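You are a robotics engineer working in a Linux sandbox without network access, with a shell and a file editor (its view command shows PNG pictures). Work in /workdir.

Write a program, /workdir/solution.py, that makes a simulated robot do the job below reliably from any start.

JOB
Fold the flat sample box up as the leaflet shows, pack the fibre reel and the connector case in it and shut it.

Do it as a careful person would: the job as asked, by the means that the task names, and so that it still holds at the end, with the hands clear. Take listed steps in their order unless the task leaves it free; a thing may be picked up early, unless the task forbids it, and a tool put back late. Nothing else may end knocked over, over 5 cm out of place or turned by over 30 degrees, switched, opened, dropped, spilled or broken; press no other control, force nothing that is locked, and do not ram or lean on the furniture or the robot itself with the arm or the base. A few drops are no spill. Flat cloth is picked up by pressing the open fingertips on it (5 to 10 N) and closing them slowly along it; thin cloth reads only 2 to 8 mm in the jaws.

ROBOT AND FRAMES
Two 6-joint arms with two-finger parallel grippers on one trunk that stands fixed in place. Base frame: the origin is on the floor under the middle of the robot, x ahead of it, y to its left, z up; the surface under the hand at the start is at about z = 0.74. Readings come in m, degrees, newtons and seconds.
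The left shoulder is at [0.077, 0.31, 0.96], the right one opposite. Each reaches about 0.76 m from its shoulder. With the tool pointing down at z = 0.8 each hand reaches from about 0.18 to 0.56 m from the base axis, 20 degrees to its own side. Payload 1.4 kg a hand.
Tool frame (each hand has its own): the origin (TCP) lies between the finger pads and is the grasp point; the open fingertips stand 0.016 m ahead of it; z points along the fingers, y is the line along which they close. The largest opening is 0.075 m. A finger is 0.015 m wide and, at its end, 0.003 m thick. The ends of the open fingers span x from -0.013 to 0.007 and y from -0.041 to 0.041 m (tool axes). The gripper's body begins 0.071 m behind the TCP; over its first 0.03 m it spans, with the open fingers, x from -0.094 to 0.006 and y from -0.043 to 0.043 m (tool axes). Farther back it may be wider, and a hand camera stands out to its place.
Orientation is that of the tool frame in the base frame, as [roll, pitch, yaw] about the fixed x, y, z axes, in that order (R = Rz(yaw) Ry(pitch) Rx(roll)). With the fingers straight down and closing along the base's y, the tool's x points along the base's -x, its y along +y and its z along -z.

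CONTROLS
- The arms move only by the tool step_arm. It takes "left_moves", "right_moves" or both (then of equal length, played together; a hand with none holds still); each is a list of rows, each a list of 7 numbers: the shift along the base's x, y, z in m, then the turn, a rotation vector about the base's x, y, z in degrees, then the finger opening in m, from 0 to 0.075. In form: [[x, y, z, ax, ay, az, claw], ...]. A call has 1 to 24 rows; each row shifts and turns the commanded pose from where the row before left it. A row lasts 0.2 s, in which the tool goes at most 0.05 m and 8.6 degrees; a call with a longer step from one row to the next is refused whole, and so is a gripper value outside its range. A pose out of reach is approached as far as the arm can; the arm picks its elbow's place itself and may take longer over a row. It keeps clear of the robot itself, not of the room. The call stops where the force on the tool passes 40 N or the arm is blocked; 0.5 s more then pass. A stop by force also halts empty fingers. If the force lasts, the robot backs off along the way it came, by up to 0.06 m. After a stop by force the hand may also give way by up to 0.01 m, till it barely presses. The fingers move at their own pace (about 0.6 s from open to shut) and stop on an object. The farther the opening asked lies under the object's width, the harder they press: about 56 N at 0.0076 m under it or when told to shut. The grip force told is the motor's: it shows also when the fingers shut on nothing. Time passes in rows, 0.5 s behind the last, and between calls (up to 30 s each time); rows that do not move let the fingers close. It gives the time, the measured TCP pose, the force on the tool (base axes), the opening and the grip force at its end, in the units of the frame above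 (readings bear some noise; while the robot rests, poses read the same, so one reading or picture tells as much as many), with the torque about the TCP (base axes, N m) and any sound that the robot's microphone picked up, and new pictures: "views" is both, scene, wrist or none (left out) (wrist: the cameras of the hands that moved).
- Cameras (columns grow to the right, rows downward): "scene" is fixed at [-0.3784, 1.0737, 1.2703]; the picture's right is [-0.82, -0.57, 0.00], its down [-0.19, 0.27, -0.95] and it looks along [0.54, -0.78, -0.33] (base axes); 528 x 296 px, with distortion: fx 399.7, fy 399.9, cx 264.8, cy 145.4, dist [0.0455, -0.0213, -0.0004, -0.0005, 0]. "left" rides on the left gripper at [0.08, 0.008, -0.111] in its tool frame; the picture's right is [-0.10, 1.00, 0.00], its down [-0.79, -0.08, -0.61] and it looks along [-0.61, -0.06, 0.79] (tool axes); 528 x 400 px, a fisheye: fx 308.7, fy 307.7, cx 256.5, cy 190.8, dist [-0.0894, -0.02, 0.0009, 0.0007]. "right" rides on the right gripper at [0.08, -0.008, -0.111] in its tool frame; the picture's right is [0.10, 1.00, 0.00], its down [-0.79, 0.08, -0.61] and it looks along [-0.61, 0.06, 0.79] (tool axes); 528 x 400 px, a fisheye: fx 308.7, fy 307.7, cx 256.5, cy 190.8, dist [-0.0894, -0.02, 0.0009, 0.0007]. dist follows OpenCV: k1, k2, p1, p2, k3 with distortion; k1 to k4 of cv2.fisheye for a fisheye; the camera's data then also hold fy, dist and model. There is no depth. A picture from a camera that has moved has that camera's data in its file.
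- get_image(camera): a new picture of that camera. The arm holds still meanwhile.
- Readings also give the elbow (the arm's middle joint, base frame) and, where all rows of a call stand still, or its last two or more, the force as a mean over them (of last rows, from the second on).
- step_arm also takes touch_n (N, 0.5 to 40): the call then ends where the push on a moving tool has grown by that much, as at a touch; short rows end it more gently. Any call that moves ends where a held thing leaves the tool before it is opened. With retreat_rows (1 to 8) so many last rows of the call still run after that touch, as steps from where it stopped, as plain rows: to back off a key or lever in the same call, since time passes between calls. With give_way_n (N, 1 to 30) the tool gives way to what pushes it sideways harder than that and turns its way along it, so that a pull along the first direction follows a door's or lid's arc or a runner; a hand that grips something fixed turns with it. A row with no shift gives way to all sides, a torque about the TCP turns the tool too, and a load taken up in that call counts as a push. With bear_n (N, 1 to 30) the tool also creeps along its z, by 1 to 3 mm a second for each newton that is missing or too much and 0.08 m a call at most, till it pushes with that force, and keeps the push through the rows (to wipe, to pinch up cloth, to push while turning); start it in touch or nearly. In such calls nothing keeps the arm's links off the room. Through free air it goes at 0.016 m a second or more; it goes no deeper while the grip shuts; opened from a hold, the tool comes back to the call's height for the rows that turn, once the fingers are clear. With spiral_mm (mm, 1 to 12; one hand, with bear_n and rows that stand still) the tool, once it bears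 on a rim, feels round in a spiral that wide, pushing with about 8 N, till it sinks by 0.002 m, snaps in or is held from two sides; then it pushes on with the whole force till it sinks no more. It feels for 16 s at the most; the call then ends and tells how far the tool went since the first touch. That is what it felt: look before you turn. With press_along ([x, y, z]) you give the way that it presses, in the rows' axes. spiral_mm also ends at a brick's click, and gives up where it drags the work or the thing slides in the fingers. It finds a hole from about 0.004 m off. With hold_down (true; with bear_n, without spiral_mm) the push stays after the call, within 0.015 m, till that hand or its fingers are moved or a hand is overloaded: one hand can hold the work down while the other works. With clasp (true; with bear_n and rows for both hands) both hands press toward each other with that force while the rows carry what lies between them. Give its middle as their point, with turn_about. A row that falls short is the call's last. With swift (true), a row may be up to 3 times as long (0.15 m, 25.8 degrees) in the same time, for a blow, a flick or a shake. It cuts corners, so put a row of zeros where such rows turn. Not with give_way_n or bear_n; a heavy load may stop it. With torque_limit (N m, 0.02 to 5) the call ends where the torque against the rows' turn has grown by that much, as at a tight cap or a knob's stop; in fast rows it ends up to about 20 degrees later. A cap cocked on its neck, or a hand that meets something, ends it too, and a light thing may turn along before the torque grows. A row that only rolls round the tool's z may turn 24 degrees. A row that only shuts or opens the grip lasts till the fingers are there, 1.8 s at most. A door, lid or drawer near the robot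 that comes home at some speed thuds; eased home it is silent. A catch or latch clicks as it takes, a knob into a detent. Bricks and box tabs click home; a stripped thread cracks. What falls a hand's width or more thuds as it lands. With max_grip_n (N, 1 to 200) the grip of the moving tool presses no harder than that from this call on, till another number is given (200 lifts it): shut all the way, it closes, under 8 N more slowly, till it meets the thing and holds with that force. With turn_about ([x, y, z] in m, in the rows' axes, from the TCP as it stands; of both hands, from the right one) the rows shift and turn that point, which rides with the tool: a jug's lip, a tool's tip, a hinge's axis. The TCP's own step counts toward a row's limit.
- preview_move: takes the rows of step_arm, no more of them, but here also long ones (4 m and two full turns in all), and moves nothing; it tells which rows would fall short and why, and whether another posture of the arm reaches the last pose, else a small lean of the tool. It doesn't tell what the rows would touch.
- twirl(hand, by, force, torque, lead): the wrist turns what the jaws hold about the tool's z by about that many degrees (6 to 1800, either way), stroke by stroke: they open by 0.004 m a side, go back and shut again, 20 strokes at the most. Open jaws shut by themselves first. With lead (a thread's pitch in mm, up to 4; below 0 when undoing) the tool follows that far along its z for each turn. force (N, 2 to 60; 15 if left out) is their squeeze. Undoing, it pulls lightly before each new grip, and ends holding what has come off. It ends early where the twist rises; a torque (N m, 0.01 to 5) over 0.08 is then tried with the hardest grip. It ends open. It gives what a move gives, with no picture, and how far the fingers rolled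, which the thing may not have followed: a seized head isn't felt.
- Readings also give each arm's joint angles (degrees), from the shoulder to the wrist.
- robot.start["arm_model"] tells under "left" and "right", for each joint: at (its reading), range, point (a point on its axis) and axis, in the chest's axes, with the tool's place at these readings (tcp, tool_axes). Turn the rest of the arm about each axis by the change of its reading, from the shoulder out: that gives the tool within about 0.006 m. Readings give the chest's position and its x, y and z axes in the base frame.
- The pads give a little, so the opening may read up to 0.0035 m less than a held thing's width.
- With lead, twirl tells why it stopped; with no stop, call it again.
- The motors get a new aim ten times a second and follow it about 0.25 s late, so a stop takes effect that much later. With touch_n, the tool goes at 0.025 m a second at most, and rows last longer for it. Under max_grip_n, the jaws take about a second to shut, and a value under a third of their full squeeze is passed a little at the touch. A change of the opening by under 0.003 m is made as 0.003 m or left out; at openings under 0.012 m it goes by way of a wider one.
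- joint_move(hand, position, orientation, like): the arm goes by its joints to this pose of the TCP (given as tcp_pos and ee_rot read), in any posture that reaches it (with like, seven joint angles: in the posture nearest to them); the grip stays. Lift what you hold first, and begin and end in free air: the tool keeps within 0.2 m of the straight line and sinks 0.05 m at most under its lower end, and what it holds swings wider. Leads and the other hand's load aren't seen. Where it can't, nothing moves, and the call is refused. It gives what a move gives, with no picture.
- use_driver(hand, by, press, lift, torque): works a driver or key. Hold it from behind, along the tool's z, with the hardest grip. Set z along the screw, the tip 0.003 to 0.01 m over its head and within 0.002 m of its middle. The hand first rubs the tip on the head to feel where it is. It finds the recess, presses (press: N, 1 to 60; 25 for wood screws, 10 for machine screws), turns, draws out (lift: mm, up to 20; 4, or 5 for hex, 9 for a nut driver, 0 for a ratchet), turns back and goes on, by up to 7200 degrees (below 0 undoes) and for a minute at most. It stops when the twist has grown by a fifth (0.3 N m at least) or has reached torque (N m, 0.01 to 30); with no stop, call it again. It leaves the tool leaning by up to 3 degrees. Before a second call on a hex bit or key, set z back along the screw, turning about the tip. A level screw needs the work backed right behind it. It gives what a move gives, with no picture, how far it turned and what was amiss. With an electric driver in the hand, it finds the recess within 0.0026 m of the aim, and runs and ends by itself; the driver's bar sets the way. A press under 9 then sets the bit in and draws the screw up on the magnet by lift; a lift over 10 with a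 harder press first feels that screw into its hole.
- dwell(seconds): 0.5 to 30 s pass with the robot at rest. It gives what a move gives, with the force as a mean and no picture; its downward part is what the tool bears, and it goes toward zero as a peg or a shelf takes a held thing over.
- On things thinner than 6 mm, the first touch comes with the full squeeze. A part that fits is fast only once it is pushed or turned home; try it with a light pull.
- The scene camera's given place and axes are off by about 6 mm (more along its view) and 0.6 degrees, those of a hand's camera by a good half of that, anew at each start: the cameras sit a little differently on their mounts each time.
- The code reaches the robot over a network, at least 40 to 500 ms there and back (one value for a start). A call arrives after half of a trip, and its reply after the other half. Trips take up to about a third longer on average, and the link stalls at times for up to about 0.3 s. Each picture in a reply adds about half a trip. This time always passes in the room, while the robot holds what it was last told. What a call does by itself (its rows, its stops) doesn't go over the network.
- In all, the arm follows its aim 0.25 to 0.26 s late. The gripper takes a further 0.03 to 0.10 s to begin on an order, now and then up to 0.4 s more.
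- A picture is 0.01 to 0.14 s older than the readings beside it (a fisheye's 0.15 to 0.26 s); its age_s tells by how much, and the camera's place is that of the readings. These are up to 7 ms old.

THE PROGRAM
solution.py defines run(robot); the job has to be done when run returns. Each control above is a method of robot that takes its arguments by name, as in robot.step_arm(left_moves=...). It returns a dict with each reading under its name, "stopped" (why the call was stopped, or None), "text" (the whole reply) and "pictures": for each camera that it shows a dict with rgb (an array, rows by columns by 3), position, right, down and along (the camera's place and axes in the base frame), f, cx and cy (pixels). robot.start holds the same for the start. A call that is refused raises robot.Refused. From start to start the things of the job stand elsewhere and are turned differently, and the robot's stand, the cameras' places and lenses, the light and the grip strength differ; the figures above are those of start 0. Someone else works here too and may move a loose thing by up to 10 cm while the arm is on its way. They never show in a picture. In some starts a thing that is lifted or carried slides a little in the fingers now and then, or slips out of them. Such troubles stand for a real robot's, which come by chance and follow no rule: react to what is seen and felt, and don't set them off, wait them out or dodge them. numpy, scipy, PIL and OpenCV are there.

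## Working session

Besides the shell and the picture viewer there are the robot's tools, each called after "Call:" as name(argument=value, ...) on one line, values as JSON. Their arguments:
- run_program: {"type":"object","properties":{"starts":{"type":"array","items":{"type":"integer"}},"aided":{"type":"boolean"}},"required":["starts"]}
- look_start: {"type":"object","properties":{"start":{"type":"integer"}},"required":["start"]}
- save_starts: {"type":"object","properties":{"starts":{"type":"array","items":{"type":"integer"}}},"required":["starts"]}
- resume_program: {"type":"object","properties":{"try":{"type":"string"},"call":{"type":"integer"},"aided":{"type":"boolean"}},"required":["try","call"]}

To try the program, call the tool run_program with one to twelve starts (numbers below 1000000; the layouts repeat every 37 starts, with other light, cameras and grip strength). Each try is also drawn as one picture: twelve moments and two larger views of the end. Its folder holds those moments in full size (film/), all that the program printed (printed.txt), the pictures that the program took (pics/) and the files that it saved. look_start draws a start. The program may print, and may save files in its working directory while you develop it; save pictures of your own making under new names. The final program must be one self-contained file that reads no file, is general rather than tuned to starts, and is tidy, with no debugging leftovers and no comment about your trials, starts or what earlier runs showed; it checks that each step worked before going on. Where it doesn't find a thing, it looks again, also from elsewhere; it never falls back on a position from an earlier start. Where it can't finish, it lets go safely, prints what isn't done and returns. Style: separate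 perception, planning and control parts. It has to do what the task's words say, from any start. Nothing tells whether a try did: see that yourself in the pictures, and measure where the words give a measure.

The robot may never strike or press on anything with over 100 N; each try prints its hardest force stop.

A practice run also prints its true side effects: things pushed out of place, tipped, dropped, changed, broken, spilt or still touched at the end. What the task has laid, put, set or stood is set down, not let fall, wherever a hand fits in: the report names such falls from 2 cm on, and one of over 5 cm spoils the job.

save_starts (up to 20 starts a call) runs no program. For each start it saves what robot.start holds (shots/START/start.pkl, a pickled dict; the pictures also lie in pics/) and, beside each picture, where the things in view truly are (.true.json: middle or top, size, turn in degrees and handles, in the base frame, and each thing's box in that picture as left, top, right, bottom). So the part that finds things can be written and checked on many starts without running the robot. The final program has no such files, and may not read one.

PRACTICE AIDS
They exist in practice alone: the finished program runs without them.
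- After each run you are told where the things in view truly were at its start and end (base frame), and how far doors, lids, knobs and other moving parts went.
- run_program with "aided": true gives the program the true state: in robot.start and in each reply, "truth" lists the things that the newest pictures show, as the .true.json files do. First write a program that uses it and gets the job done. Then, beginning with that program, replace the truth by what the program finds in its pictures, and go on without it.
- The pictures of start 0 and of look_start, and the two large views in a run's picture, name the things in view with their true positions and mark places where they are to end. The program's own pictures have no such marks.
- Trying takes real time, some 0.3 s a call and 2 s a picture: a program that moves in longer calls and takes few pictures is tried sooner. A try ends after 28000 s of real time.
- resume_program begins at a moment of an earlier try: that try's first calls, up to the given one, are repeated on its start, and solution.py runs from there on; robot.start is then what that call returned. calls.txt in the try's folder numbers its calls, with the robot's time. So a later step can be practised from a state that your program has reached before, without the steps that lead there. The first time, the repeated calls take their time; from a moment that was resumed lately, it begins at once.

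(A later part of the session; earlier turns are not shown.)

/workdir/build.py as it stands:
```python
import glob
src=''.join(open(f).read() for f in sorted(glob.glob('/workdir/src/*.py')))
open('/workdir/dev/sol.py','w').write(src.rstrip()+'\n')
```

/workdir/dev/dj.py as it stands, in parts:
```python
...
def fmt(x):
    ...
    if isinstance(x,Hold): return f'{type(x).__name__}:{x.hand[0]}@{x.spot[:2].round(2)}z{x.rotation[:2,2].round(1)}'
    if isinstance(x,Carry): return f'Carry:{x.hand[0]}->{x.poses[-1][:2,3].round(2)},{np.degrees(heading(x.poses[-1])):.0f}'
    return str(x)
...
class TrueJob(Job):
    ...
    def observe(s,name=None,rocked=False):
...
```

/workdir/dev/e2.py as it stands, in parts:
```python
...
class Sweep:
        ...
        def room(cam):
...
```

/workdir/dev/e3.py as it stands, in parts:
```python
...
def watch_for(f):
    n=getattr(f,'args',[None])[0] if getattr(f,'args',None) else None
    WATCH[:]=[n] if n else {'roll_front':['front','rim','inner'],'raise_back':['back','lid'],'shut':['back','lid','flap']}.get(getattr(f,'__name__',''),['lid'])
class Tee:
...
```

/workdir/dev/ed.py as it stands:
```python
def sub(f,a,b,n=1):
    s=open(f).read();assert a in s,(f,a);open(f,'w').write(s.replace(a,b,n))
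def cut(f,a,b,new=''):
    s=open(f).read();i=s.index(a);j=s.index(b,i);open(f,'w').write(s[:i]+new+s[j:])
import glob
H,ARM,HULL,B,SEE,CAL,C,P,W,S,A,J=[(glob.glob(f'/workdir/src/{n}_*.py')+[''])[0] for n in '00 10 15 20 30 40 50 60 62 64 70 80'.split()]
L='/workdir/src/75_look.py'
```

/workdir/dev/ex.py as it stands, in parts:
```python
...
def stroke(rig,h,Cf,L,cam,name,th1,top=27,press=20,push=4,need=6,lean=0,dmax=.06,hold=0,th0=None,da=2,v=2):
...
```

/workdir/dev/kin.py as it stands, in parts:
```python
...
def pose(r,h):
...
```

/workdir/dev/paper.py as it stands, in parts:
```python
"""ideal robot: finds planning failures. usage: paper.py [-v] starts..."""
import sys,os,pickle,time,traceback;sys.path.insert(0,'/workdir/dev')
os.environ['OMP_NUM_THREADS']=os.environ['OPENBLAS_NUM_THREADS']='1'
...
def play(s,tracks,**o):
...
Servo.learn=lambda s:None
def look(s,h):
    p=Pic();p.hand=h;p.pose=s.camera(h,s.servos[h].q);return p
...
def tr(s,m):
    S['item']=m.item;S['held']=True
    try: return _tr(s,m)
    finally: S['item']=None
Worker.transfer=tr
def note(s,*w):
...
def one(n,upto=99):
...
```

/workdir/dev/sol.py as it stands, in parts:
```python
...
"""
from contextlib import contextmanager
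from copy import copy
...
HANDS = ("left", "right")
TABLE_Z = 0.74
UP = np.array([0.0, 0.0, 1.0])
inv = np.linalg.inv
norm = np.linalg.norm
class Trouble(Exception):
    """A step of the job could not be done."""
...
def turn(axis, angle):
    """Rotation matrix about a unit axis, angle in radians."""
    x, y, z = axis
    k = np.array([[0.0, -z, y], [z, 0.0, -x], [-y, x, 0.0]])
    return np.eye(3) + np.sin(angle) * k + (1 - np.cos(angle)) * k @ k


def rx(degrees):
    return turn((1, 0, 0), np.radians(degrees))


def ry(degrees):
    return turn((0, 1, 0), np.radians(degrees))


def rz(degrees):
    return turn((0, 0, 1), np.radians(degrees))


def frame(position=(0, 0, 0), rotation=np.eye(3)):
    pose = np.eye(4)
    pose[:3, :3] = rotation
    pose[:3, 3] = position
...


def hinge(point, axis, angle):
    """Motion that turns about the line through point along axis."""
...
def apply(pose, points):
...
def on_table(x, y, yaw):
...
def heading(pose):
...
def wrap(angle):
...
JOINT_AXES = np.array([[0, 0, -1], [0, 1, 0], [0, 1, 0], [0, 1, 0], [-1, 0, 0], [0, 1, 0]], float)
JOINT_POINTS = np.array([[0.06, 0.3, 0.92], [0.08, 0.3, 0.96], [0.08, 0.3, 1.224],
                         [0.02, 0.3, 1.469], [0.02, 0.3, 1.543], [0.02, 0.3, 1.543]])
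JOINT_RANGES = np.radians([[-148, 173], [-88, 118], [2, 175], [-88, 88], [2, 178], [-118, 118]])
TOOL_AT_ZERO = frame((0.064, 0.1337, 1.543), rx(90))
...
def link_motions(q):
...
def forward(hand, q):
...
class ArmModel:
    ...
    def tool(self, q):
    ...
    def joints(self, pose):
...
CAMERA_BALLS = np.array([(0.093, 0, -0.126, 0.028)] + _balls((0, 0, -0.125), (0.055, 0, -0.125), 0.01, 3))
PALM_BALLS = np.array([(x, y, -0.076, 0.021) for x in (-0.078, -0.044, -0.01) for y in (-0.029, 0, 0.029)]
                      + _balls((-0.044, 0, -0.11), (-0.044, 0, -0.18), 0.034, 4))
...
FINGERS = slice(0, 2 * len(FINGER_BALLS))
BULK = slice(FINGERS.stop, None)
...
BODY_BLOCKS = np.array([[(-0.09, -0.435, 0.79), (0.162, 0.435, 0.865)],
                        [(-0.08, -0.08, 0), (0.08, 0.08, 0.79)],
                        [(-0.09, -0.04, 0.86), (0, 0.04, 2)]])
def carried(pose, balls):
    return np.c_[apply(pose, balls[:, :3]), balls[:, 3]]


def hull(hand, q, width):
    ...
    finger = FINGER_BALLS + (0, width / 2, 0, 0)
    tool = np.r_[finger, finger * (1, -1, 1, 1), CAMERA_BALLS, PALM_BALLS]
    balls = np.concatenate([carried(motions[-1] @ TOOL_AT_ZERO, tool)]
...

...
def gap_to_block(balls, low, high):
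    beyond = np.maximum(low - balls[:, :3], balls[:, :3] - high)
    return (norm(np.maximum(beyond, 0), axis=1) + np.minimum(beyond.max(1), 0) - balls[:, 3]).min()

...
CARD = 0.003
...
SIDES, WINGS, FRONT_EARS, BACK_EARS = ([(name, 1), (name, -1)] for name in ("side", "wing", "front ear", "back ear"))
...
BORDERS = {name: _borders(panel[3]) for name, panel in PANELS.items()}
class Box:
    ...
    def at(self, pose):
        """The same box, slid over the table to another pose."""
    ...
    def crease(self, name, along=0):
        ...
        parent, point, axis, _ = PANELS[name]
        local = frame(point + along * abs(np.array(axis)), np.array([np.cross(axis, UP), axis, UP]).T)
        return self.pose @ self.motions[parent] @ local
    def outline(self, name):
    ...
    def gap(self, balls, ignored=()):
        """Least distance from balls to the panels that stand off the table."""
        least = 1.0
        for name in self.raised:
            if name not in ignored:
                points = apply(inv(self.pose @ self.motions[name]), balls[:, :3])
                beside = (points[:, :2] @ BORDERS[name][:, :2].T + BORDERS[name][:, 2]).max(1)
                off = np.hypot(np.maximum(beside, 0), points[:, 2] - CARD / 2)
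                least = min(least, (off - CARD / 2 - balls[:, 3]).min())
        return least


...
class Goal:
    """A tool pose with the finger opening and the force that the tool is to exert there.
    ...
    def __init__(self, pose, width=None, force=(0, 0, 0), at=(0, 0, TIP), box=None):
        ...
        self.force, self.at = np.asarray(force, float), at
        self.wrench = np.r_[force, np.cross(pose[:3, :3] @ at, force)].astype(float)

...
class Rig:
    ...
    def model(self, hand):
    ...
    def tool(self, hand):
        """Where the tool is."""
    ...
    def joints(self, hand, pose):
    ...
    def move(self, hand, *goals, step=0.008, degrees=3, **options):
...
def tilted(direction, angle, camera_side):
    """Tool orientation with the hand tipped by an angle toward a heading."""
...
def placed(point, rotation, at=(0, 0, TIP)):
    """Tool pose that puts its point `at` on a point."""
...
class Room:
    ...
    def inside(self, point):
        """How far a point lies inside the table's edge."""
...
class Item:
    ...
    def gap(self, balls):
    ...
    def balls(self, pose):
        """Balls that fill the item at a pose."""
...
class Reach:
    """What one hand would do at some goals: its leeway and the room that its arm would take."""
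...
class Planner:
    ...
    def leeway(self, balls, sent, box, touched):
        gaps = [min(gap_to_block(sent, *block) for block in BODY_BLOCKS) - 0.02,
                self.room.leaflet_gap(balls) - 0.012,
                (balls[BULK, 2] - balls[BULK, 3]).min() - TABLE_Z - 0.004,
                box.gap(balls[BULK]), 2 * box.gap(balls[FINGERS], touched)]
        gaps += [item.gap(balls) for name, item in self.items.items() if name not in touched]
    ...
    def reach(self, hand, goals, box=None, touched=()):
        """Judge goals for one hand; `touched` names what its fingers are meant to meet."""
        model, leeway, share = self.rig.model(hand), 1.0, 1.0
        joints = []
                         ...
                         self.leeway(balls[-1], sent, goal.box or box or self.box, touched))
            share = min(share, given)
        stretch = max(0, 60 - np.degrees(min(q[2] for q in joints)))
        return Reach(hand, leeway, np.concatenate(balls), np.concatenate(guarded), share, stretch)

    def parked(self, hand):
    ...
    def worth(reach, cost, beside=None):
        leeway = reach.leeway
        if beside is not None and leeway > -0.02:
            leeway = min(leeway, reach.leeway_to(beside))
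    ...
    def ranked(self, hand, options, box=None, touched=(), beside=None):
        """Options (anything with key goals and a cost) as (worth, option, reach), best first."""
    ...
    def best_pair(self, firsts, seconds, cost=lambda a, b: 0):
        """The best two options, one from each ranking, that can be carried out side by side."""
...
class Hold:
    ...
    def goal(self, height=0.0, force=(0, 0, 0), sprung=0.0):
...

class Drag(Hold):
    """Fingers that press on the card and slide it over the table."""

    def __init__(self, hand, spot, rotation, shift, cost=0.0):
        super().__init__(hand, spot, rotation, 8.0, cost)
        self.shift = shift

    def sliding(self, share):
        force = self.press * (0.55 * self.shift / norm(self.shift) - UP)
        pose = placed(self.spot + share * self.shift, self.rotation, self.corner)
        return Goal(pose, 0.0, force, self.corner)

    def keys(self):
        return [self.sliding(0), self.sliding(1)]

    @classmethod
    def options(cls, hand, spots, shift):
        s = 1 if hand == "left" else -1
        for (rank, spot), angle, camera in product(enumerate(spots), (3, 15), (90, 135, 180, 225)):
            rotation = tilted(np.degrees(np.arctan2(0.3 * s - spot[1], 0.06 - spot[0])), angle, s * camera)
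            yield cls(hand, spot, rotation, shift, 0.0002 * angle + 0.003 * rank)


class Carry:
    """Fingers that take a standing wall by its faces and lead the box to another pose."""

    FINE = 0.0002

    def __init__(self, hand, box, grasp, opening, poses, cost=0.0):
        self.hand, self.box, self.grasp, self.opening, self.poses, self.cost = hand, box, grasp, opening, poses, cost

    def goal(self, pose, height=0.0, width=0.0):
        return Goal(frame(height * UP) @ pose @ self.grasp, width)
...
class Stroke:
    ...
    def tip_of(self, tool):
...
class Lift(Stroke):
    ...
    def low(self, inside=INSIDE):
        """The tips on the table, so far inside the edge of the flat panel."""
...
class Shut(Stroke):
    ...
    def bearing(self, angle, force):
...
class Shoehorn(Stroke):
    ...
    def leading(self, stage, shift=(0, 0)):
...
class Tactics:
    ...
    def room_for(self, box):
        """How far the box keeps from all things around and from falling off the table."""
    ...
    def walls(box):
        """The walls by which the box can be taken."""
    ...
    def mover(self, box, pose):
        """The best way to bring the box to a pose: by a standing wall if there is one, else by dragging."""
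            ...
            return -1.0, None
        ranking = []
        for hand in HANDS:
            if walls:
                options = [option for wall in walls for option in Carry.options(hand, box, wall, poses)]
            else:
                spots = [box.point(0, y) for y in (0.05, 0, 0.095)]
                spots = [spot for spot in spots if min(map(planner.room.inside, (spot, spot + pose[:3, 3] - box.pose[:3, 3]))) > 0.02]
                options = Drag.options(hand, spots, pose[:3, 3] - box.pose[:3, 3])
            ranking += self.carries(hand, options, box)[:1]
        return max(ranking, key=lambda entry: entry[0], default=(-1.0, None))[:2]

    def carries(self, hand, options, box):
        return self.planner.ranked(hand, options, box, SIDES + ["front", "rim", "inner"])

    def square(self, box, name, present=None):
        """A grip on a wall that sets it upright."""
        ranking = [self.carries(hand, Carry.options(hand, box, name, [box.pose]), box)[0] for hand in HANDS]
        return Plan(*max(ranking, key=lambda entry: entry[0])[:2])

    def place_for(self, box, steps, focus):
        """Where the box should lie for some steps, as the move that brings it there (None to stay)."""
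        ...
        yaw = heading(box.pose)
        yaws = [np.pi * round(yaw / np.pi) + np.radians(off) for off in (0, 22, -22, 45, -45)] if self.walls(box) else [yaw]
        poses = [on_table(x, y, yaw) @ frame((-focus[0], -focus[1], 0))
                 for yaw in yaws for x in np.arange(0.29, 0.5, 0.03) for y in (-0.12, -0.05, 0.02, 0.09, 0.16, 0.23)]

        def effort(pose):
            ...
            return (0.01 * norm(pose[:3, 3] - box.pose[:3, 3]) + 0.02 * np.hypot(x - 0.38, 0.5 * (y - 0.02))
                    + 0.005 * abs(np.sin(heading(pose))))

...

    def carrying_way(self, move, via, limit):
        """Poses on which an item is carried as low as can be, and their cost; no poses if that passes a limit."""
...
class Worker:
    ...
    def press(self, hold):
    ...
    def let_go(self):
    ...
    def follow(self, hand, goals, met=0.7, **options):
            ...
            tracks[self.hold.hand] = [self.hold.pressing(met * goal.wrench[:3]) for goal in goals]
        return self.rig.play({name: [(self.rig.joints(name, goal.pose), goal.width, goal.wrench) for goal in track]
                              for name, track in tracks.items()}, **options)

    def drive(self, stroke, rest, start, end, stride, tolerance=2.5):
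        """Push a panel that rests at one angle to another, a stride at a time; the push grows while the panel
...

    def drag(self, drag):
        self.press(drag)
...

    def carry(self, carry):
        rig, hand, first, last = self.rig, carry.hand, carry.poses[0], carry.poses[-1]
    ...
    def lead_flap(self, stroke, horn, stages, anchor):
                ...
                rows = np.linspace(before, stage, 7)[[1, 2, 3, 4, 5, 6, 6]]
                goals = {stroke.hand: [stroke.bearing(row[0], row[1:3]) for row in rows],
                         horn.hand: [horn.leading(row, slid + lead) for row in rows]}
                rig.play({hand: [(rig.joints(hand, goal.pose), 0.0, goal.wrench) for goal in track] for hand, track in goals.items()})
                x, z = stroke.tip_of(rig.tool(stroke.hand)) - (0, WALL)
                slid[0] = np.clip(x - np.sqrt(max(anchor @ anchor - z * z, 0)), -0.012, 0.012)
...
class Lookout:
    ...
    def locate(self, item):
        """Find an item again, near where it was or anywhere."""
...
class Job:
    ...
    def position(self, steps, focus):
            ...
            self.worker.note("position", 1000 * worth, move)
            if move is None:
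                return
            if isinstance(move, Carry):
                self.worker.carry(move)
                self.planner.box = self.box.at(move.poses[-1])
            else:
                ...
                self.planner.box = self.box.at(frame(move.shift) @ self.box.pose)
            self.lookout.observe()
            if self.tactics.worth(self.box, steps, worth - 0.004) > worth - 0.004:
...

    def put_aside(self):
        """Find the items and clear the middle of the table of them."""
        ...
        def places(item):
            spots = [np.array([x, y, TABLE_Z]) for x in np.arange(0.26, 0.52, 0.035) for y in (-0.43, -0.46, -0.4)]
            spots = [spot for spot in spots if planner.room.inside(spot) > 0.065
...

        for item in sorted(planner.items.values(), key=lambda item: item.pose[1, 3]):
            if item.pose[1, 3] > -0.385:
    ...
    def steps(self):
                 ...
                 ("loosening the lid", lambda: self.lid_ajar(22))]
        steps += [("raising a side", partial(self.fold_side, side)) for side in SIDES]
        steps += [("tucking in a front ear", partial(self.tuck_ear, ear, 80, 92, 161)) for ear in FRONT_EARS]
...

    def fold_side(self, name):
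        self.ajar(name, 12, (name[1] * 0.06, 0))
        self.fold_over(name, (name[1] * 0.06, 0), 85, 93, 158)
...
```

```bash
cd /workdir/dev; cat > /tmp/e.py <<'EOF'
import sys;sys.path.insert(0,'/workdir/dev')
from ed import *
cut(J,"            spots = [np.array([x, y, TABLE_Z]) for x in np.arange(0.26","        for item in sorted(planner.items",'''            spots = [np.array([x, y, TABLE_Z]) for x in np.arange(0.23, 0.53, 0.03) for y in (-0.41, -0.44, -0.47)]
            spots = [spot for spot in spots if planner.room.inside(spot) > 0.05
                     and all(norm(each.pose[:3, 3] - spot) > 0.095 for each in planner.items.values() if each is not item)]
            liked = max(0.28, planner.room.edge[0, 3] + 0.06) + 0.11 * (item.name == "case")
            costs = [0.05 * (1 - plain[tuple(((spot[:2] - first) / 0.005).astype(int))]) + 0.05 * abs(spot[1] + 0.435)
                     + 0.05 * abs(spot[0] - liked) for spot in spots]
            turns = (0, 1, 2, 3) if item.name == "case" else np.arange(0, 4, 0.5)
            return [(on_table(*spots[i][:2], np.pi / 2 * quarters), costs[i] - min(costs)) for i in np.argsort(costs)[:5] for quarters in turns]

''')
sub(J,"key=lambda item: item.pose[1, 3]):","key=lambda item: norm(item.pose[:2, 3] - (0.3, -0.4))):")
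sub(J,'''            if move is None:
                raise Trouble(f"the {item.name} is out of reach")
''','''            if move is None:
                self.draw_near(item)
                continue
''')
sub(J,'''    def put_aside(self):''','''    def draw_near(self, item):
        """Slide an item that cannot be taken toward the robot."""
        drag = self.tactics.draw_near(item)
        if drag is None:
            raise Trouble(f"the {item.name} is out of reach")
        self.worker.drag(drag)
        item.pose = frame(drag.shift) @ item.pose
        self.lookout.locate(item)

    def put_aside(self):''')
sub(S,'''    def carrying_way(self''','''    def draw_near(self, item):
        """The best way to slide an item toward the right shoulder by a press on its top; None if there is none."""
        planner, options = self.planner, []
        toward = np.degrees(np.arctan2(-0.3 - item.pose[1, 3], 0.06 - item.pose[0, 3]))
        ends = [apply(item.pose, (x * item.size[0], 0, item.size[2])) for x in ((-0.25, 0.25) if item.name == "case" else (0,))]
        for swerve, length in product((0, 30, -30, 60, -60), (0.12, 0.08)):
            shift = length * rz(toward + swerve)[:, 0]
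            loads = np.concatenate([item.balls(frame(share * shift) @ item.pose) for share in np.linspace(0.2, 1, 5)])
            gaps = [each.gap(loads) for each in planner.items.values() if each is not item]
            if min(gaps + [planner.box.gap(loads), planner.room.inside(item.pose[:3, 3] + shift) - 0.05]) > 0.01:
                options += [Drag("right", max(ends, key=lambda end: end @ shift), tilted(toward, angle, toward + camera), shift,
                                 0.0001 * (angle + abs(swerve)) - 0.1 * length)
                            for angle, camera in product((10, 25, 35, 43), (0, 90, -90, 180))]
        return next((drag for worth, drag, _ in planner.ranked("right", options, None, [item.name]) if worth > -0.03), None)

    def carrying_way(self''')
sub('paper.py',"def look(s,h):","""_dn=Job.draw_near
def dn(s,item):
    S['item']=item;S['moves']+=1
    l=Lookout.locate;Lookout.locate=lambda s,i:None
    try: _dn(s,item)
    finally: S['item']=None;Lookout.locate=l
Job.draw_near=dn
def look(s,h):""")
sub('paper.py',"S['item']=m.item;S['held']=True","S['item']=m.item;S['held']=True")
sub('paper.py',"    finally: S['item']=None\nWorker","    finally: S['item']=None;S['held']=False\nWorker")
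EOF
python3 /tmp/e.py; cd ..; python3 build.py; time python3 dev/paper.py -u2 | cut -c1-170 | sort -n
```

```text
0: 0.42,0.16,4 e0.26 L0.60,-0.03 | 2:m | 45c 109s cpu3 
1: 0.43,0.07,-3 e0.21 L0.64,0.14 | | 39c 85s cpu2 
2: 0.38,0.11,-11 e0.25 L0.59,0.15 | | 39c 88s cpu2 
3: 0.35,0.07,168 e0.17 L0.57,-0.03 | | 39c 86s cpu3 
4: 0.47,0.18,-160 e0.32 L0.76,0.05 | 2:m | 44c 105s cpu3 
5: 0.51,0.14,16 e0.31 L0.74,0.20 | FAIL 1 the reel is out of reach | 14c 33s cpu1 
6: 0.42,0.29,-171 e0.17 L0.62,0.13 | 2:m | 44c 102s cpu4 
7: 0.38,0.24,13 e0.20 L0.55,0.24 | 2:m | 45c 115s cpu7 
8: 0.47,0.07,24 e0.27 L0.70,-0.04 | | 39c 83s cpu2 
9: 0.51,0.18,168 e0.26 L0.69,-0.03 | | 39c 89s cpu2 
10: 0.51,0.27,142 e0.33 L0.72,0.20 | | 47c 117s cpu3 
11: 0.42,0.16,161 e0.27 L0.68,0.13 | | 39c 86s cpu3 
12: 0.42,0.02,152 e0.27 L0.69,0.09 | | 31c 72s cpu2 
13: 0.39,0.14,-164 e0.22 L0.63,-0.02 | | 45c 102s cpu3 
14: 0.50,0.24,-156 e0.33 L0.77,0.15 | 1:m 2:m | 48c 114s cpu3 
15: 0.37,0.23,-32 e0.19 L0.63,-0.07 | 2:m | 45c 115s cpu3 
16: 0.41,0.13,31 e0.28 L0.66,0.08 | FAIL 1 the reel is out of reach | 18c 42s cpu1 
17: 0.47,0.13,-21 e0.27 L0.75,0.16 | 2:m | 45c 114s cpu3 
18: 0.40,0.05,11 e0.23 L0.58,0.17 | | 39c 87s cpu2 
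19: 0.48,0.02,-39 e0.30 L0.76,0.06 | FAIL 2 the hands cannot get at the lid | 18c 42s cpu2 
20: 0.45,0.18,132 e0.27 L0.70,0.18 | FAIL 2 the hands cannot get at the lid | 18c 42s cpu3 
21: 0.51,0.23,23 e0.32 L0.76,0.21 | 2:m | 45c 110s cpu4 
22: 0.48,0.09,3 e0.25 L0.71,-0.02 | | 39c 82s cpu2 
23: 0.43,0.20,8 e0.22 L0.59,0.17 | 2:m | 45c 114s cpu4 
24: 0.34,0.26,170 e0.19 L0.61,0.04 | | 39c 87s cpu3 
25: 0.41,0.15,-173 e0.28 L0.70,0.17 | 1:mm | 47c 114s cpu3 
26: 0.43,0.16,-18 e0.24 L0.61,0.10 | 2:m | 45c 123s cpu3 
27: 0.49,0.12,164 e0.36 L0.69,0.01 | 2:m | 44c 104s cpu3 
28: 0.36,0.31,-162 e0.21 L0.65,0.06 | 2:m | 44c 103s cpu4 
29: 0.49,0.23,-167 e0.30 L0.75,0.07 | FAIL 1 the reel is out of reach | 22c 59s cpu2 
30: 0.42,0.35,-178 e0.28 L0.71,0.10 | FAIL 1 the reel is out of reach | 18c 44s cpu1 
31: 0.42,0.21,139 e0.24 L0.67,0.00 | 2:m | 52c 131s cpu6 
32: 0.50,0.10,-15 e0.31 L0.75,0.04 | 2:m | 45c 109s cpu3 
33: 0.49,0.22,166 e0.21 L0.68,0.21 | | 39c 88s cpu3 
34: 0.41,0.32,-163 e0.27 L0.72,0.23 | 2:m | 44c 108s cpu4 
35: 0.50,0.10,39 e0.27 L0.69,0.07 | | 39c 86s cpu2 
36: 0.47,0.29,-22 e0.32 L0.77,0.13 | 2:m | 45c 113s cpu3 
real	0m58.583s
user	1m53.213s
sys	0m0.297s
```

```bash
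cd /workdir/dev; cat >> paper.py <<'EOF'
def table(job,steps,focus,yaws=None,xs=np.arange(.29,.53,.03),ys=(-.12,-.05,.02,.09,.16,.23),mover=True):
    t=job.tactics;b=job.box
    for yaw in yaws or [np.degrees(heading(b.pose))]:
        print('yaw',round(yaw),'cols y',ys)
        for x in xs:
            row=[]
            for y in ys:
                p=on_table(x,y,np.radians(yaw))@frame((-focus[0],-focus[1],0));c=b.at(p);r=t.room_for(c)
                row.append(f'r{1000*r:.0f}' if r<.012 else '/'.join(f'{max(-99,1000*m(c,n).worth):.0f}' for m,n in steps)+(f'|{max(-99,1000*t.mover(b,p)[0]):.0f}' if mover else ''))
            print(f'{x:.2f}',*[f'{s:>11}' for s in row])
EOF
cat > /tmp/a.py <<'EOF'
import sys;sys.path.insert(0,'/workdir/dev')
from paper import *
for n in (19,20):
    j=one(n,1);t=j.tactics;table(j,[(t.prise,'lid'),(t.lift,'lid')],(0,.2))
for n in(5,30):
    j=one(n,1);print({k:(v.pose[:2,3],round(np.degrees(heading(v.pose)))) for k,v in j.planner.items.items()})
EOF
python3 /tmp/a.py
```

```text
19: 0.48,0.02,-39 e0.30 L0.76,0.06 | | 18c 42s cpu1 
yaw -39 cols y (-0.12, -0.05, 0.02, 0.09, 0.16, 0.23)
0.29       r-149       r-146       r-142       r-139       r-135       r-131
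0.32       r-120       r-116       r-112       r-109       r-105       r-101
0.35        r-90        r-86        r-82        r-79        r-75        r-71
0.38        r-60        r-56        r-52        r-49        r-45        r-41
0.41        r-30        r-26        r-22        r-19        r-15        r-11
0.44          r0          r4          r8         r11   17/-99|12   13/-99|12
0.47        r-21  -99/-99|12  -99/-99|12   11/-99|12   16/-99|12   12/-99|12
0.50        r-35   -99/-99|9  -99/-99|12  -99/-99|12  -99/-99|12   -2/-99|12
0.53        r-40   -99/-99|9  -99/-99|12  -99/-99|12  -99/-99|12  -99/-99|12
20: 0.45,0.18,132 e0.27 L0.70,0.18 | | 18c 42s cpu1 
yaw 132 cols y (-0.12, -0.05, 0.02, 0.09, 0.16, 0.23)
0.29  -99/-99|14  -99/-99|14  -99/-99|14  -99/-99|14  -99/-99|14  -99/-99|14
0.32  -99/-99|14  -99/-99|14  -99/-99|14  -99/-99|14  -99/-99|14  -99/-99|14
0.35   14/-99|13   17/-99|14   18/-99|14   18/-99|14  -99/-99|14  -99/-99|14
0.38         r-6         r-6         r-6         r-6         r-6         r-2
0.41        r-33        r-33        r-33        r-33        r-33        r-28
0.44        r-59        r-59        r-59        r-59        r-55        r-46
0.47        r-85        r-85        r-85        r-85        r-81        r-54
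0.50       r-103       r-112       r-112       r-112       r-102        r-78
0.53       r-116       r-138       r-138       r-134       r-124        r-78
5: 0.51,0.14,16 e0.31 L0.74,0.20 | FAIL 1 the reel is out of reach | 14c 33s cpu1 
{'reel': (array([ 0.382, -0.244]), 158), 'case': (array([ 0.47, -0.44]), 180)}
30: 0.42,0.35,-178 e0.28 L0.71,0.10 | FAIL 1 the reel is out of reach | 18c 44s cpu1 
{'reel': (array([ 0.355, -0.303]), 19), 'case': (array([ 0.44, -0.44]), 90)}
```

```bash
cd /workdir/dev; cat > /tmp/e.py <<'EOF'
import sys;sys.path.insert(0,'/workdir/dev')
from ed import *
cut(J,"            spots = [np.array([x, y, TABLE_Z]) for x in np.arange(0.23","            costs = [0.05 * (1 - plain",'''            nearest = max(0.28, planner.room.edge[0, 3] + 0.055)
            spots = [np.array([nearest + x, y, TABLE_Z]) for x in np.arange(0, 0.22, 0.035) for y in (-0.405, -0.435, -0.465, -0.5)]
            spots = [spot for spot in spots if all(norm(each.pose[:3, 3] - spot) > 0.09 for each in planner.items.values() if each is not item)]
            liked = nearest + 0.105 * (item.name == "case")
''')
cut(W,"class Drag(Hold):","class Carry:",'''class Drag(Hold):
    """Fingers that press on a thing and slide it over the table, along a path of points."""

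    def __init__(self, hand, path, rotation, cost=0.0):
        super().__init__(hand, path[0], rotation, 8.0, cost)
        self.path = np.asarray(path)

    def sliding(self, share):
        marks = np.linspace(0, 1, len(self.path))
        point, before, after = np.array([np.interp([share, share - 0.05, share + 0.05], marks, axis) for axis in self.path.T]).T
        force = self.press * (0.55 * (after - before) / (norm(after - before) + 0.0003) - UP)
        return Goal(placed(point, self.rotation, self.corner), 0.0, force, self.corner)

    def keys(self):
        return [self.sliding(0), self.sliding(1)]

    @classmethod
    def options(cls, hand, paths):
        s = 1 if hand == "left" else -1
        for (rank, path), angle, camera in product(enumerate(paths), (3, 15, 28), (90, 135, 180, 225)):
            x, y, _ = np.mean(path, axis=0)
            yield cls(hand, path, tilted(np.degrees(np.arctan2(0.3 * s - y, 0.06 - x)), angle, s * camera), 0.0002 * angle + 0.0005 * rank)


class Slide:
    """One hand that drags the flat box to another pose, or two that also turn it."""

    def __init__(self, poses, *drags):
        self.poses, self.drags = poses, drags


''')
cut(S,"        ranking = []\n        for hand in HANDS:\n            if walls:","    def carries(",'''        if walls:
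            ranking = [self.carries(hand, [option for wall in walls for option in Carry.options(hand, box, wall, poses)], box)[0]
                       for hand in HANDS]
            return max(ranking, key=lambda entry: entry[0])[:2]
        turning = abs(wrap(heading(pose) - heading(box.pose))) > 0.02
        spots = [(0, 0.05), (0, 0), (0, 0.095)]
        if turning:
            spots = list(product((-0.104, 0.104), [-0.1, 0.098] + [0.2] * (box.angle("lid") < 3)))
        paths = [np.array([apply(on_way, (*spot, CARD)) for on_way in poses]) for spot in spots]
        paths = [path for path in paths if planner.room.inside(path).min() > 0.02]
        left, right = (planner.ranked(hand, Drag.options(hand, paths), box)[:25] for hand in HANDS)
        if turning:
            worth, *drags = planner.best_pair(left, right, lambda a, b: 0.05 * max(0, 0.3 - norm(a.spot - b.spot)))
        else:
            worth, *drags = max(left + right, key=lambda entry: entry[0], default=(-1, None))[:2]
        return max(worth, -1), Slide(poses, *drags)

''')
sub(S,'''        yaws = [np.pi * round(yaw / np.pi) + np.radians(off) for off in (0, 22, -22, 45, -45)] if self.walls(box) else [yaw]
''','''        yaws = [np.pi * round(yaw / np.pi) + np.radians(off) for off in (0, 22, -22, 45, -45)]
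        if not self.walls(box):
            yaws = [yaw] + [each for each in yaws[:3] if abs(each - yaw) > 0.15]
''')
sub(S,'''                    + 0.005 * abs(np.sin(heading(pose))))''','''                    + 0.005 * abs(np.sin(heading(pose))) + 0.002 * (not self.walls(box) and abs(wrap(heading(pose) - yaw)) > 0.02))''')
sub(S,'''Drag("right", max(ends, key=lambda end: end @ shift), tilted(toward, angle, toward + camera), shift,
''','''Drag("right", max(ends, key=lambda end: end @ shift) + np.outer((0, 1), shift), tilted(toward, angle, toward + camera),
''')
cut(A,"    def drag(self, drag):","    def carry(self",'''    def drag(self, *drags):
        """Press with one hand or both, and slide what lies under the fingers."""
        for drag, staying in zip(drags, (None, drags[0].hand)):
            with self.staying(staying):
                self.press(drag)
            self.hold = None
        rows = int(max(norm(np.diff(drag.path, axis=0), axis=1).sum() for drag in drags) / 0.006) + 2
        self.both({drag.hand: [drag.sliding(share) for share in np.r_[np.linspace(0, 1, rows), 1, 1]] for drag in drags})
        for self.hold in drags:
            self.let_go()

''')
cut(A,"        return self.rig.play({name: [(self.rig.joints(name","    def drive(",'''        return self.both(tracks, **options)

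    def both(self, tracks, **options):
        """One goal a row for each hand."""
        return self.rig.play({hand: [(self.rig.joints(hand, goal.pose), goal.width, goal.wrench) for goal in track]
                              for hand, track in tracks.items()}, **options)

''')
cut(A,"                goals = {stroke.hand: [stroke.bearing","                x, z = stroke.tip_of(rig.tool(stroke.hand))",'''                self.both({stroke.hand: [stroke.bearing(row[0], row[1:3]) for row in rows],
                           horn.hand: [horn.leading(row, slid + lead) for row in rows]})
''')
cut(J,"                self.planner.box = self.box.at(move.poses[-1])","            self.lookout.observe()",'''            else:
                self.worker.drag(*move.drags)
            self.planner.box = self.box.at(move.poses[-1])
''')
sub(J,"frame(drag.shift) @ item.pose","frame(drag.path[-1] - drag.path[0]) @ item.pose")
sub('dj.py',"    if isinstance(x,Carry)","    if isinstance(x,Slide): return f'Slide:{[d.hand[0] for d in x.drags]}->{x.poses[-1][:2,3].round(2)},{np.degrees(heading(x.poses[-1])):.0f}'\n    if isinstance(x,Carry)")
EOF
python3 /tmp/e.py; cd ..; python3 build.py; time python3 dev/paper.py -u4 | cut -c1-170 | sort -n
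```

```text
0: 0.42,0.16,4 e0.26 L0.60,-0.03 | 2:m FAIL 3 the hands cannot get at the side | 45c 108s cpu7 
1: 0.43,0.07,-3 e0.21 L0.64,0.14 | 3:mm 4:m | 128c 293s cpu18 
2: 0.38,0.11,-11 e0.25 L0.59,0.15 | FAIL 3 the hands cannot get at the side | 39c 88s cpu8 
3: 0.35,0.07,168 e0.17 L0.57,-0.03 | FAIL 3 the hands cannot get at the side | 39c 87s cpu13 
4: 0.47,0.18,-160 e0.32 L0.76,0.05 | 2:m 3:m 4:m | 122c 278s cpu14 
5: 0.51,0.14,16 e0.31 L0.74,0.20 | FAIL 3 the hands cannot get at the side | 39c 86s cpu6 
6: 0.42,0.29,-171 e0.17 L0.62,0.13 | 2:m 3:m 4:m | 122c 273s cpu15 
7: 0.38,0.24,13 e0.20 L0.55,0.24 | 2:m 3:mm 4:m | 133c 311s cpu35 
8: 0.47,0.07,24 e0.27 L0.70,-0.04 | FAIL 3 the hands cannot get at the side | 39c 83s cpu7 
9: 0.51,0.18,168 e0.26 L0.69,-0.03 | 4:m | 112c 244s cpu9 
10: 0.51,0.27,142 e0.33 L0.72,0.20 | 3:m 4:m | 125c 278s cpu12 
11: 0.42,0.16,161 e0.27 L0.68,0.13 | 3:m 4:m | 117c 248s cpu16 
12: 0.42,0.02,152 e0.27 L0.69,0.09 | 3:m 4:m | 107c 225s cpu11 arms3:-5 
13: 0.39,0.14,-164 e0.22 L0.63,-0.02 | 3:m 4:m | 124c 267s cpu12 guard3:-3 
14: 0.50,0.24,-156 e0.33 L0.77,0.15 | 1:m 2:m 4:m | 131c 302s cpu11 
15: 0.37,0.23,-32 e0.19 L0.63,-0.07 | 2:m 3:mm 4:m | 137c 323s cpu19 
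16: 0.41,0.13,31 e0.28 L0.66,0.08 | 2:m FAIL 3 the hands cannot get at the side | 48c 113s cpu9 
17: 0.47,0.13,-21 e0.27 L0.75,0.16 | 2:m FAIL 3 the hands cannot get at the side | 45c 114s cpu8 
18: 0.40,0.05,11 e0.23 L0.58,0.17 | FAIL 3 the hands cannot get at the side | 39c 91s cpu8 
19: 0.48,0.02,-39 e0.30 L0.76,0.06 | 2:m FAIL 3 the hands cannot get at the side | 48c 121s cpu8 
20: 0.45,0.18,132 e0.27 L0.70,0.18 | 2:m 3:m 4:m | 126c 281s cpu17 
21: 0.51,0.23,23 e0.32 L0.76,0.21 | 2:m FAIL 3 the hands cannot get at the side | 45c 113s cpu7 
22: 0.48,0.09,3 e0.25 L0.71,-0.02 | FAIL 3 the hands cannot get at the side | 39c 84s cpu7 
23: 0.43,0.20,8 e0.22 L0.59,0.17 | 2:m FAIL 3 the hands cannot get at the side | 45c 114s cpu8 
24: 0.34,0.26,170 e0.19 L0.61,0.04 | 3:m 4:m | 118c 261s cpu19 
25: 0.41,0.15,-173 e0.28 L0.70,0.17 | 1:mm 3:m 4:m | 125c 278s cpu13 
26: 0.43,0.16,-18 e0.24 L0.61,0.10 | 2:m FAIL 3 the hands cannot get at the side | 45c 120s cpu8 
27: 0.49,0.12,164 e0.36 L0.69,0.01 | 2:m 3:m 4:m | 121c 263s cpu12 
28: 0.36,0.31,-162 e0.21 L0.65,0.06 | 2:m 3:m 4:m | 121c 277s cpu14 
29: 0.49,0.23,-167 e0.30 L0.75,0.07 | 2:m 3:m 4:m | 122c 283s cpu15 
30: 0.42,0.35,-178 e0.28 L0.71,0.10 | 2:m 3:m 4:m | 123c 277s cpu15 
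31: 0.42,0.21,139 e0.24 L0.67,0.00 | 2:m 3:m 4:m | 127c 285s cpu18 
32: 0.50,0.10,-15 e0.31 L0.75,0.04 | 2:m FAIL 3 the hands cannot get at the side | 45c 109s cpu7 
33: 0.49,0.22,166 e0.21 L0.68,0.21 | 3:m 4:m | 119c 260s cpu12 
34: 0.41,0.32,-163 e0.27 L0.72,0.23 | 2:m 3:m 4:m | 122c 288s cpu15 
35: 0.50,0.10,39 e0.27 L0.69,0.07 | FAIL 3 the hands cannot get at the side | 39c 86s cpu8 
36: 0.47,0.29,-22 e0.32 L0.77,0.13 | 2:m FAIL 3 the hands cannot get at the side | 45c 113s cpu9 
real	3m53.657s
user	7m37.378s
sys	0m0.528s
```

```bash
cd /workdir/dev; cat > /tmp/e.py <<'EOF'
import sys;sys.path.insert(0,'/workdir/dev')
from ed import *
sub(J,'''[("raising a side", partial(self.fold_side, side)) for side in SIDES]''','''[("raising a side", self.fold_side)] * 2''')
sub(J,'''    def fold_side(self, name):
''','''    def fold_side(self):
        """Fold up the lower side; of two flat ones, that which is nearer to the robot."""
        name = min(SIDES, key=lambda side: (self.box.angle(side) > 60, self.box.outline(side)[:, 0].mean()))
''')
sub('e3.py',"'shut':['back','lid','flap']}","'shut':['back','lid','flap'],'fold_side':SIDES}")
EOF
python3 /tmp/e.py; cd ..; python3 build.py; time python3 dev/paper.py 0 3 5 10 18 19 22 27 | cut -c1-250 | sort -n
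```

```text
0: 0.42,0.16,4 e0.26 L0.60,-0.03 | 2:m 3:m 4:m 5:m 6:m 7:m 8:m 10:m 11:m CRASH 13   File "/workdir/dev/sol.py", line 2317, in raise_back     self.follow(hand, [stroke.sliding(radius) for radius in np.linspace(stroke.LID - stroke.depth, stroke.NEAR, 1
3: 0.35,0.07,168 e0.17 L0.57,-0.03 | FAIL 3 the hands cannot get at the side | 39c 87s cpu13 
5: 0.51,0.14,16 e0.31 L0.74,0.20 | 4:m 5:m 6:m 7:m 8:m 10:m 11:mm CRASH 13   File "/workdir/dev/sol.py", line 2317, in raise_back     self.follow(hand, [stroke.sliding(radius) for radius in np.linspace(stroke.LID - stroke.depth, stroke.NEAR, 15)])   
10: 0.51,0.27,142 e0.33 L0.72,0.20 | 3:m 4:m 5:m 6:m 8:m 9:m 10:m 11:m CRASH 13   File "/workdir/dev/sol.py", line 2317, in raise_back     self.follow(hand, [stroke.sliding(radius) for radius in np.linspace(stroke.LID - stroke.depth, stroke.NEAR, 15)
18: 0.40,0.05,11 e0.23 L0.58,0.17 | 3:m 4:mm 6:m 7:m 8:m 9:m 10:m 11:mm CRASH 13   File "/workdir/dev/sol.py", line 2317, in raise_back     self.follow(hand, [stroke.sliding(radius) for radius in np.linspace(stroke.LID - stroke.depth, stroke.NEAR, 15
19: 0.48,0.02,-39 e0.30 L0.76,0.06 | 2:m 4:m 5:m 6:m 7:m 8:m 10:m 11:mm CRASH 13   File "/workdir/dev/sol.py", line 2317, in raise_back     self.follow(hand, [stroke.sliding(radius) for radius in np.linspace(stroke.LID - stroke.depth, stroke.NEAR, 15
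22: 0.48,0.09,3 e0.25 L0.71,-0.02 | 4:m 5:m 6:m 7:m 8:m 10:m 11:mm CRASH 13   File "/workdir/dev/sol.py", line 2317, in raise_back     self.follow(hand, [stroke.sliding(radius) for radius in np.linspace(stroke.LID - stroke.depth, stroke.NEAR, 15)])  
27: 0.49,0.12,164 e0.36 L0.69,0.01 | 2:m 3:m 4:m 5:m 6:m 8:m 9:m 10:m 11:mm CRASH 13   File "/workdir/dev/sol.py", line 2317, in raise_back     self.follow(hand, [stroke.sliding(radius) for radius in np.linspace(stroke.LID - stroke.depth, stroke.NEAR
real	7m41.165s
user	13m8.592s
sys	0m0.263s
```

```bash
cd /workdir; sed -i 's/stroke\.LID/LID/' src/70_act.py; python3 build.py; cat > /tmp/a.py <<'EOF'
import sys;sys.path.insert(0,'/workdir/dev')
from paper import *
import cProfile,pstats
j=one(3,2);t=j.tactics
pr=cProfile.Profile();pr.enable()
table(j,[(t.pinch,('side',1)),(t.pinch,('side',-1))],(0.06,0),yaws=[168,180,202],xs=np.arange(.29,.42,.03),ys=(-.05,.02,.09,.16),mover=False)
pr.disable();pstats.Stats(pr).sort_stats('tottime').print_stats(14)
EOF
python3 /tmp/a.py | cut -c1-150; sed -n 17,43p src/10_arm.py;  sed -n 66,86p src/10_arm.py
```

```text
3: 0.35,0.07,168 e0.17 L0.57,-0.03 | | 39c 87s cpu3 
yaw 168 cols y (-0.05, 0.02, 0.09, 0.16)
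0.29     -99/-99     -99/-99     -99/-99     -99/-99
0.32     -99/-99     -99/-99     -99/-99     -99/-99
0.35         r10          r6          r2          r9
0.38        r-16        r-20        r-24          r6
0.41        r-42        r-46        r-44        r-13
yaw 180 cols y (-0.05, 0.02, 0.09, 0.16)
0.29     -99/-99     -99/-99     -99/-99     -99/-99
0.32     -99/-99     -99/-99     -99/-99     -99/-99
0.35     -99/-99     -99/-99     -99/-99     -99/-99
0.38         r-2         r-7        r-11         r-6
0.41        r-29        r-33        r-28        r-32
yaw 202 cols y (-0.05, 0.02, 0.09, 0.16)
0.29     -99/-99     -99/-99     -99/-99     -99/-99
0.32     -99/-99     -99/-99     -99/-99     -99/-99
0.35         r10          r6          r2         r-3
0.38        r-16        r-21        r-25        r-29
0.41        r-43        r-47        r-51        r-54
         15303606 function calls in 15.617 seconds

   Ordered by: internal time
   List reduced from 177 to 14 due to restriction <14>

   ncalls  tottime  percall  cumtime  percall filename:lineno(function)
   228188    1.808    0.000    2.708    0.000 /workdir/dev/sol.py:34(turn)
   895831    0.598    0.000    0.598    0.000 {built-in method numpy.array}
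     8430    0.486    0.000    1.252    0.000 /workdir/dev/sol.py:402(gap)
   111902    0.442    0.000    0.467    0.000 /workdir/dev/sol.py:66(apply)
   177320    0.405    0.000    0.405    0.000 {method 'reduce' of 'numpy.ufunc' objects}
   119264    0.337    0.000    2.308    0.000 /workdir/dev/sol.py:60(hinge)
     9286    0.333    0.000    1.375    0.000 /workdir/dev/sol.py:145(inverse)
    20160    0.303    0.000    5.087    0.000 /workdir/dev/sol.py:1441(forked)


def sided(hand, pose):
    return pose if hand == "left" else MIRROR @ pose @ MIRROR


def link_motions(q):
    motions, motion = [], np.eye(4)
    for point, axis, angle in zip(JOINT_POINTS, JOINT_AXES, q):
        motion = motion @ hinge(point, axis, angle)
        motions.append(motion)
    return motions


def forward(hand, q):
    return sided(hand, link_motions(q)[-1] @ TOOL_AT_ZERO)


def jacobian(hand, q):
    """Shift of the TCP and turn of the tool for each joint, as a 6x6 matrix."""
    motions = link_motions(q)
    tcp = (motions[-1] @ TOOL_AT_ZERO)[:3, 3]
    columns = []
    for motion, point, axis in zip(motions, JOINT_POINTS, JOINT_AXES):
        axis = motion[:3, :3] @ axis
        columns.append(np.r_[np.cross(axis, tcp - apply(motion, point)), axis])
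    return (np.array(columns) * ((1,) * 6 if hand == "left" else (1, -1, 1, -1, 1, -1))).T


def friction_band(q):
    """How far each motor's aim leads its joint in a slow move; the shoulder's grows with its load."""
    lever = np.array([0.264, 0.139, 0.08]) @ np.sin(np.cumsum(q[1:4]) - (0, 0.24, 0))
    return np.radians([0.4, 0.53 + 3.4 * lever, 0.84, 0.74, 0.77, 0.78])


def strain_for(hand, q, wrench):
    """How far the motors' aims must lead for a wrench, and the share of it that they may give:
    a command that lies too far from the arm makes the robot take it as blocked."""
    motion = jacobian(hand, q)
    strain = motion.T @ wrench / JOINT_STIFFNESS
    share = 1 / max(1, norm(motion[:3] @ strain) / 0.104, np.degrees(abs(strain[:3]).max()) / 4.4)
    return share * strain, share


def stiffness(hand, q, direction):
    """Force for each metre that the TCP is held back along a direction."""
    motion = jacobian(hand, q)[:3]
    return direction @ inv(motion / JOINT_STIFFNESS @ motion.T + 0.0003 * np.eye(3)) @ direction
```

```bash
cd /workdir/dev; cat > /tmp/e.py <<'EOF'
import sys;sys.path.insert(0,'/workdir/dev')
from ed import *
sub(H,"from contextlib","import math\nfrom contextlib")
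cut(H,"    x, y, z = axis\n","def rx(",'''    x, y, z = map(float, axis)
    c, s = math.cos(angle), math.sin(angle)
    t = 1 - c
    return np.array([[t * x * x + c, t * x * y - s * z, t * x * z + s * y],
                     [t * x * y + s * z, t * y * y + c, t * y * z - s * x],
                     [t * x * z - s * y, t * y * z + s * x, t * z * z + c]])


def cross(a, b):
    return np.array([a[1] * b[2] - a[2] * b[1], a[2] * b[0] - a[0] * b[2], a[0] * b[1] - a[1] * b[0]])


''')
for f in 'xyz': sub(H,{'x':"turn((1, 0, 0), np.radians",'y':"turn((0, 1, 0), np.radians",'z':"turn((0, 0, 1), np.radians"}[f],{'x':"turn((1, 0, 0), math.radians",'y':"turn((0, 1, 0), math.radians",'z':"turn((0, 0, 1), math.radians"}[f])
sub(H,"    pose = np.eye(4)\n    pose[:3, :3] = rotation","    pose = IDENTITY.copy()\n    pose[:3, :3] = rotation")
sub(H,"inv = np.linalg.inv","IDENTITY = np.eye(4)\ninv = np.linalg.inv")
cut(ARM,"def link_motions(q):","def forward(",'''def link_motions(q):
    """Motion of each link from its place at zero angles."""
    motions = IDENTITY + np.sin(q)[:, None, None] * TWISTS + (1 - np.cos(q))[:, None, None] * TWISTS @ TWISTS
    for i in range(1, 6):
        motions[i] = motions[i - 1] @ motions[i]
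    return motions


''')
sub(ARM,"JOINT_RANGES =","TWISTS = np.array([(hinge(point, axis, np.pi / 2) - hinge(point, axis, -np.pi / 2)) / 2 for point, axis in zip(JOINT_POINTS, JOINT_AXES)])\nJOINT_RANGES =")
cut(ARM,"    columns = []","def friction_band",'''    axes = np.einsum("nij,nj->in", motions[:, :3, :3], JOINT_AXES)
    levers = (tcp - motions[:, :3, 3]).T - np.einsum("nij,nj->in", motions[:, :3, :3], JOINT_POINTS)
    return np.vstack([cross(axes, levers), axes]) * np.array((1,) * 6 if hand == "left" else (1, -1, 1, -1, 1, -1))[:, None]


''')
sub(C,"np.r_[force, np.cross(pose[:3, :3] @ at, force)].astype(float)","np.concatenate([self.force, cross(pose[:3, :3] @ at, self.force)])")
sub(B,"np.cross(axis, UP)","cross(axis, UP)")
sub(HULL,"    return np.c_[apply(pose, balls[:, :3]), balls[:, 3]]","    return np.concatenate([apply(pose, balls[:, :3]), balls[:, 3:]], axis=1)")
sub(HULL,"np.r_[finger, finger * (1, -1, 1, 1), CAMERA_BALLS, PALM_BALLS]","np.concatenate([finger, finger * (1, -1, 1, 1), CAMERA_BALLS, PALM_BALLS])")
sub(P,"""        model, leeway, share = self.rig.model(hand), 1.0, 1.0""","""        model, leeway, share = self.rig.model(hand), 1.0, 1.0""")
sub(P,"""            share = min(share, given)
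""","""            share = min(share, given)
            if leeway < HOPELESS:
                return Reach(hand, leeway)
""")
sub(P,"AMPLE = ","HOPELESS = -0.02   # leeway below which an option is not judged any further\nAMPLE = ")
sub(P,"leeway > -0.02:","reach.balls is not None:")
sub(P,"min(gap_to_block(sent, *block) for block in BODY_BLOCKS) - 0.02","gap_to_block(sent, *BODY_BLOCKS.transpose(1, 0, 2)[:, :, None]) - 0.02")
sub(HULL,"(norm(np.maximum(beyond, 0), axis=1) + np.minimum(beyond.max(1), 0) - balls[:, 3]).min()","(np.sqrt((np.maximum(beyond, 0) ** 2).sum(-1)) + np.minimum(beyond.max(-1), 0) - balls[:, 3]).min()")
cut(B,"        least = 1.0\n        for name in self.raised","\n\n\n" if False else "        return least",'''        least = 1.0
        for name in self.raised:
            if name not in ignored:
                pose = self.pose @ self.motions[name]
                points = (balls[:, :3] - pose[:3, 3]) @ pose[:3, :3]
                beside = (points[:, :2] @ BORDERS[name][:, :2].T + BORDERS[name][:, 2]).max(1)
                off = np.hypot(np.maximum(beside, 0), points[:, 2] - CARD / 2)
                least = min(least, (off - balls[:, 3]).min() - CARD / 2)
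''')
sub(P,"box.gap(balls[BULK]), 2 * box.gap(balls[FINGERS], touched)]","box.gap(low[len(balls[FINGERS]):] if False else balls[BULK]), 2 * box.gap(balls[FINGERS], touched)]".replace("low[len(balls[FINGERS]):] if False else ",""))
EOF
python3 /tmp/e.py; cd ..; python3 build.py;  cat > /tmp/a.py <<'EOF'
import sys;sys.path.insert(0,'/workdir/dev')
from paper import *
import cProfile,pstats
j=one(3,2);t=j.tactics
c=time.process_time()
table(j,[(t.pinch,('side',1)),(t.pinch,('side',-1))],(0.0,0),yaws=[135,158,202,225,248,270],xs=np.arange(.27,.46,.03),ys=(-.12,-.05,.02,.09,.16,.23),mover=False)
print(time.process_time()-c)
EOF
python3 /tmp/a.py | grep -v "^0.[0-9]* *\(\(-99/-99\|r-\?[0-9]*\) *\)*$"
```

```text
Traceback (most recent call last):
  File "/tmp/a.py", line 4, in <module>
    j=one(3,2);t=j.tactics
  File "/workdir/dev/paper.py", line 82, in one
    job=make(n);out=[];c0=time.process_time();b=job.box.pose;r=job.planner.room
  File "/workdir/dev/paper.py", line 75, in make
    st,edge,leaf,it,box=layout(n);edge[0,3]=min(edge[0,3],box[0,3]-.13,*[p[0,3]-.05 for p in it.values()]);job=Job(Bot(st));pl=job.planner;pl.room=Room(edge,leaf);pl.box=Box(box)
                                                                                                               ~~~^^^^^^^^^
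  File "/workdir/dev/sol.py", line 2513, in __init__
    self.rig = Rig(robot)
               ~~~^^^^^^^
  File "/workdir/dev/sol.py", line 841, in __init__
    self.servos = {hand: Servo(hand, robot.start) for hand in HANDS}
                         ~~~~~^^^^^^^^^^^^^^^^^^^
  File "/workdir/dev/sol.py", line 796, in __init__
    self.aim = self.learnt_at = inverse(hand, self.command)
                                ^^^^^^^
NameError: name 'inverse' is not defined. Did you mean: 'reversed'?
```

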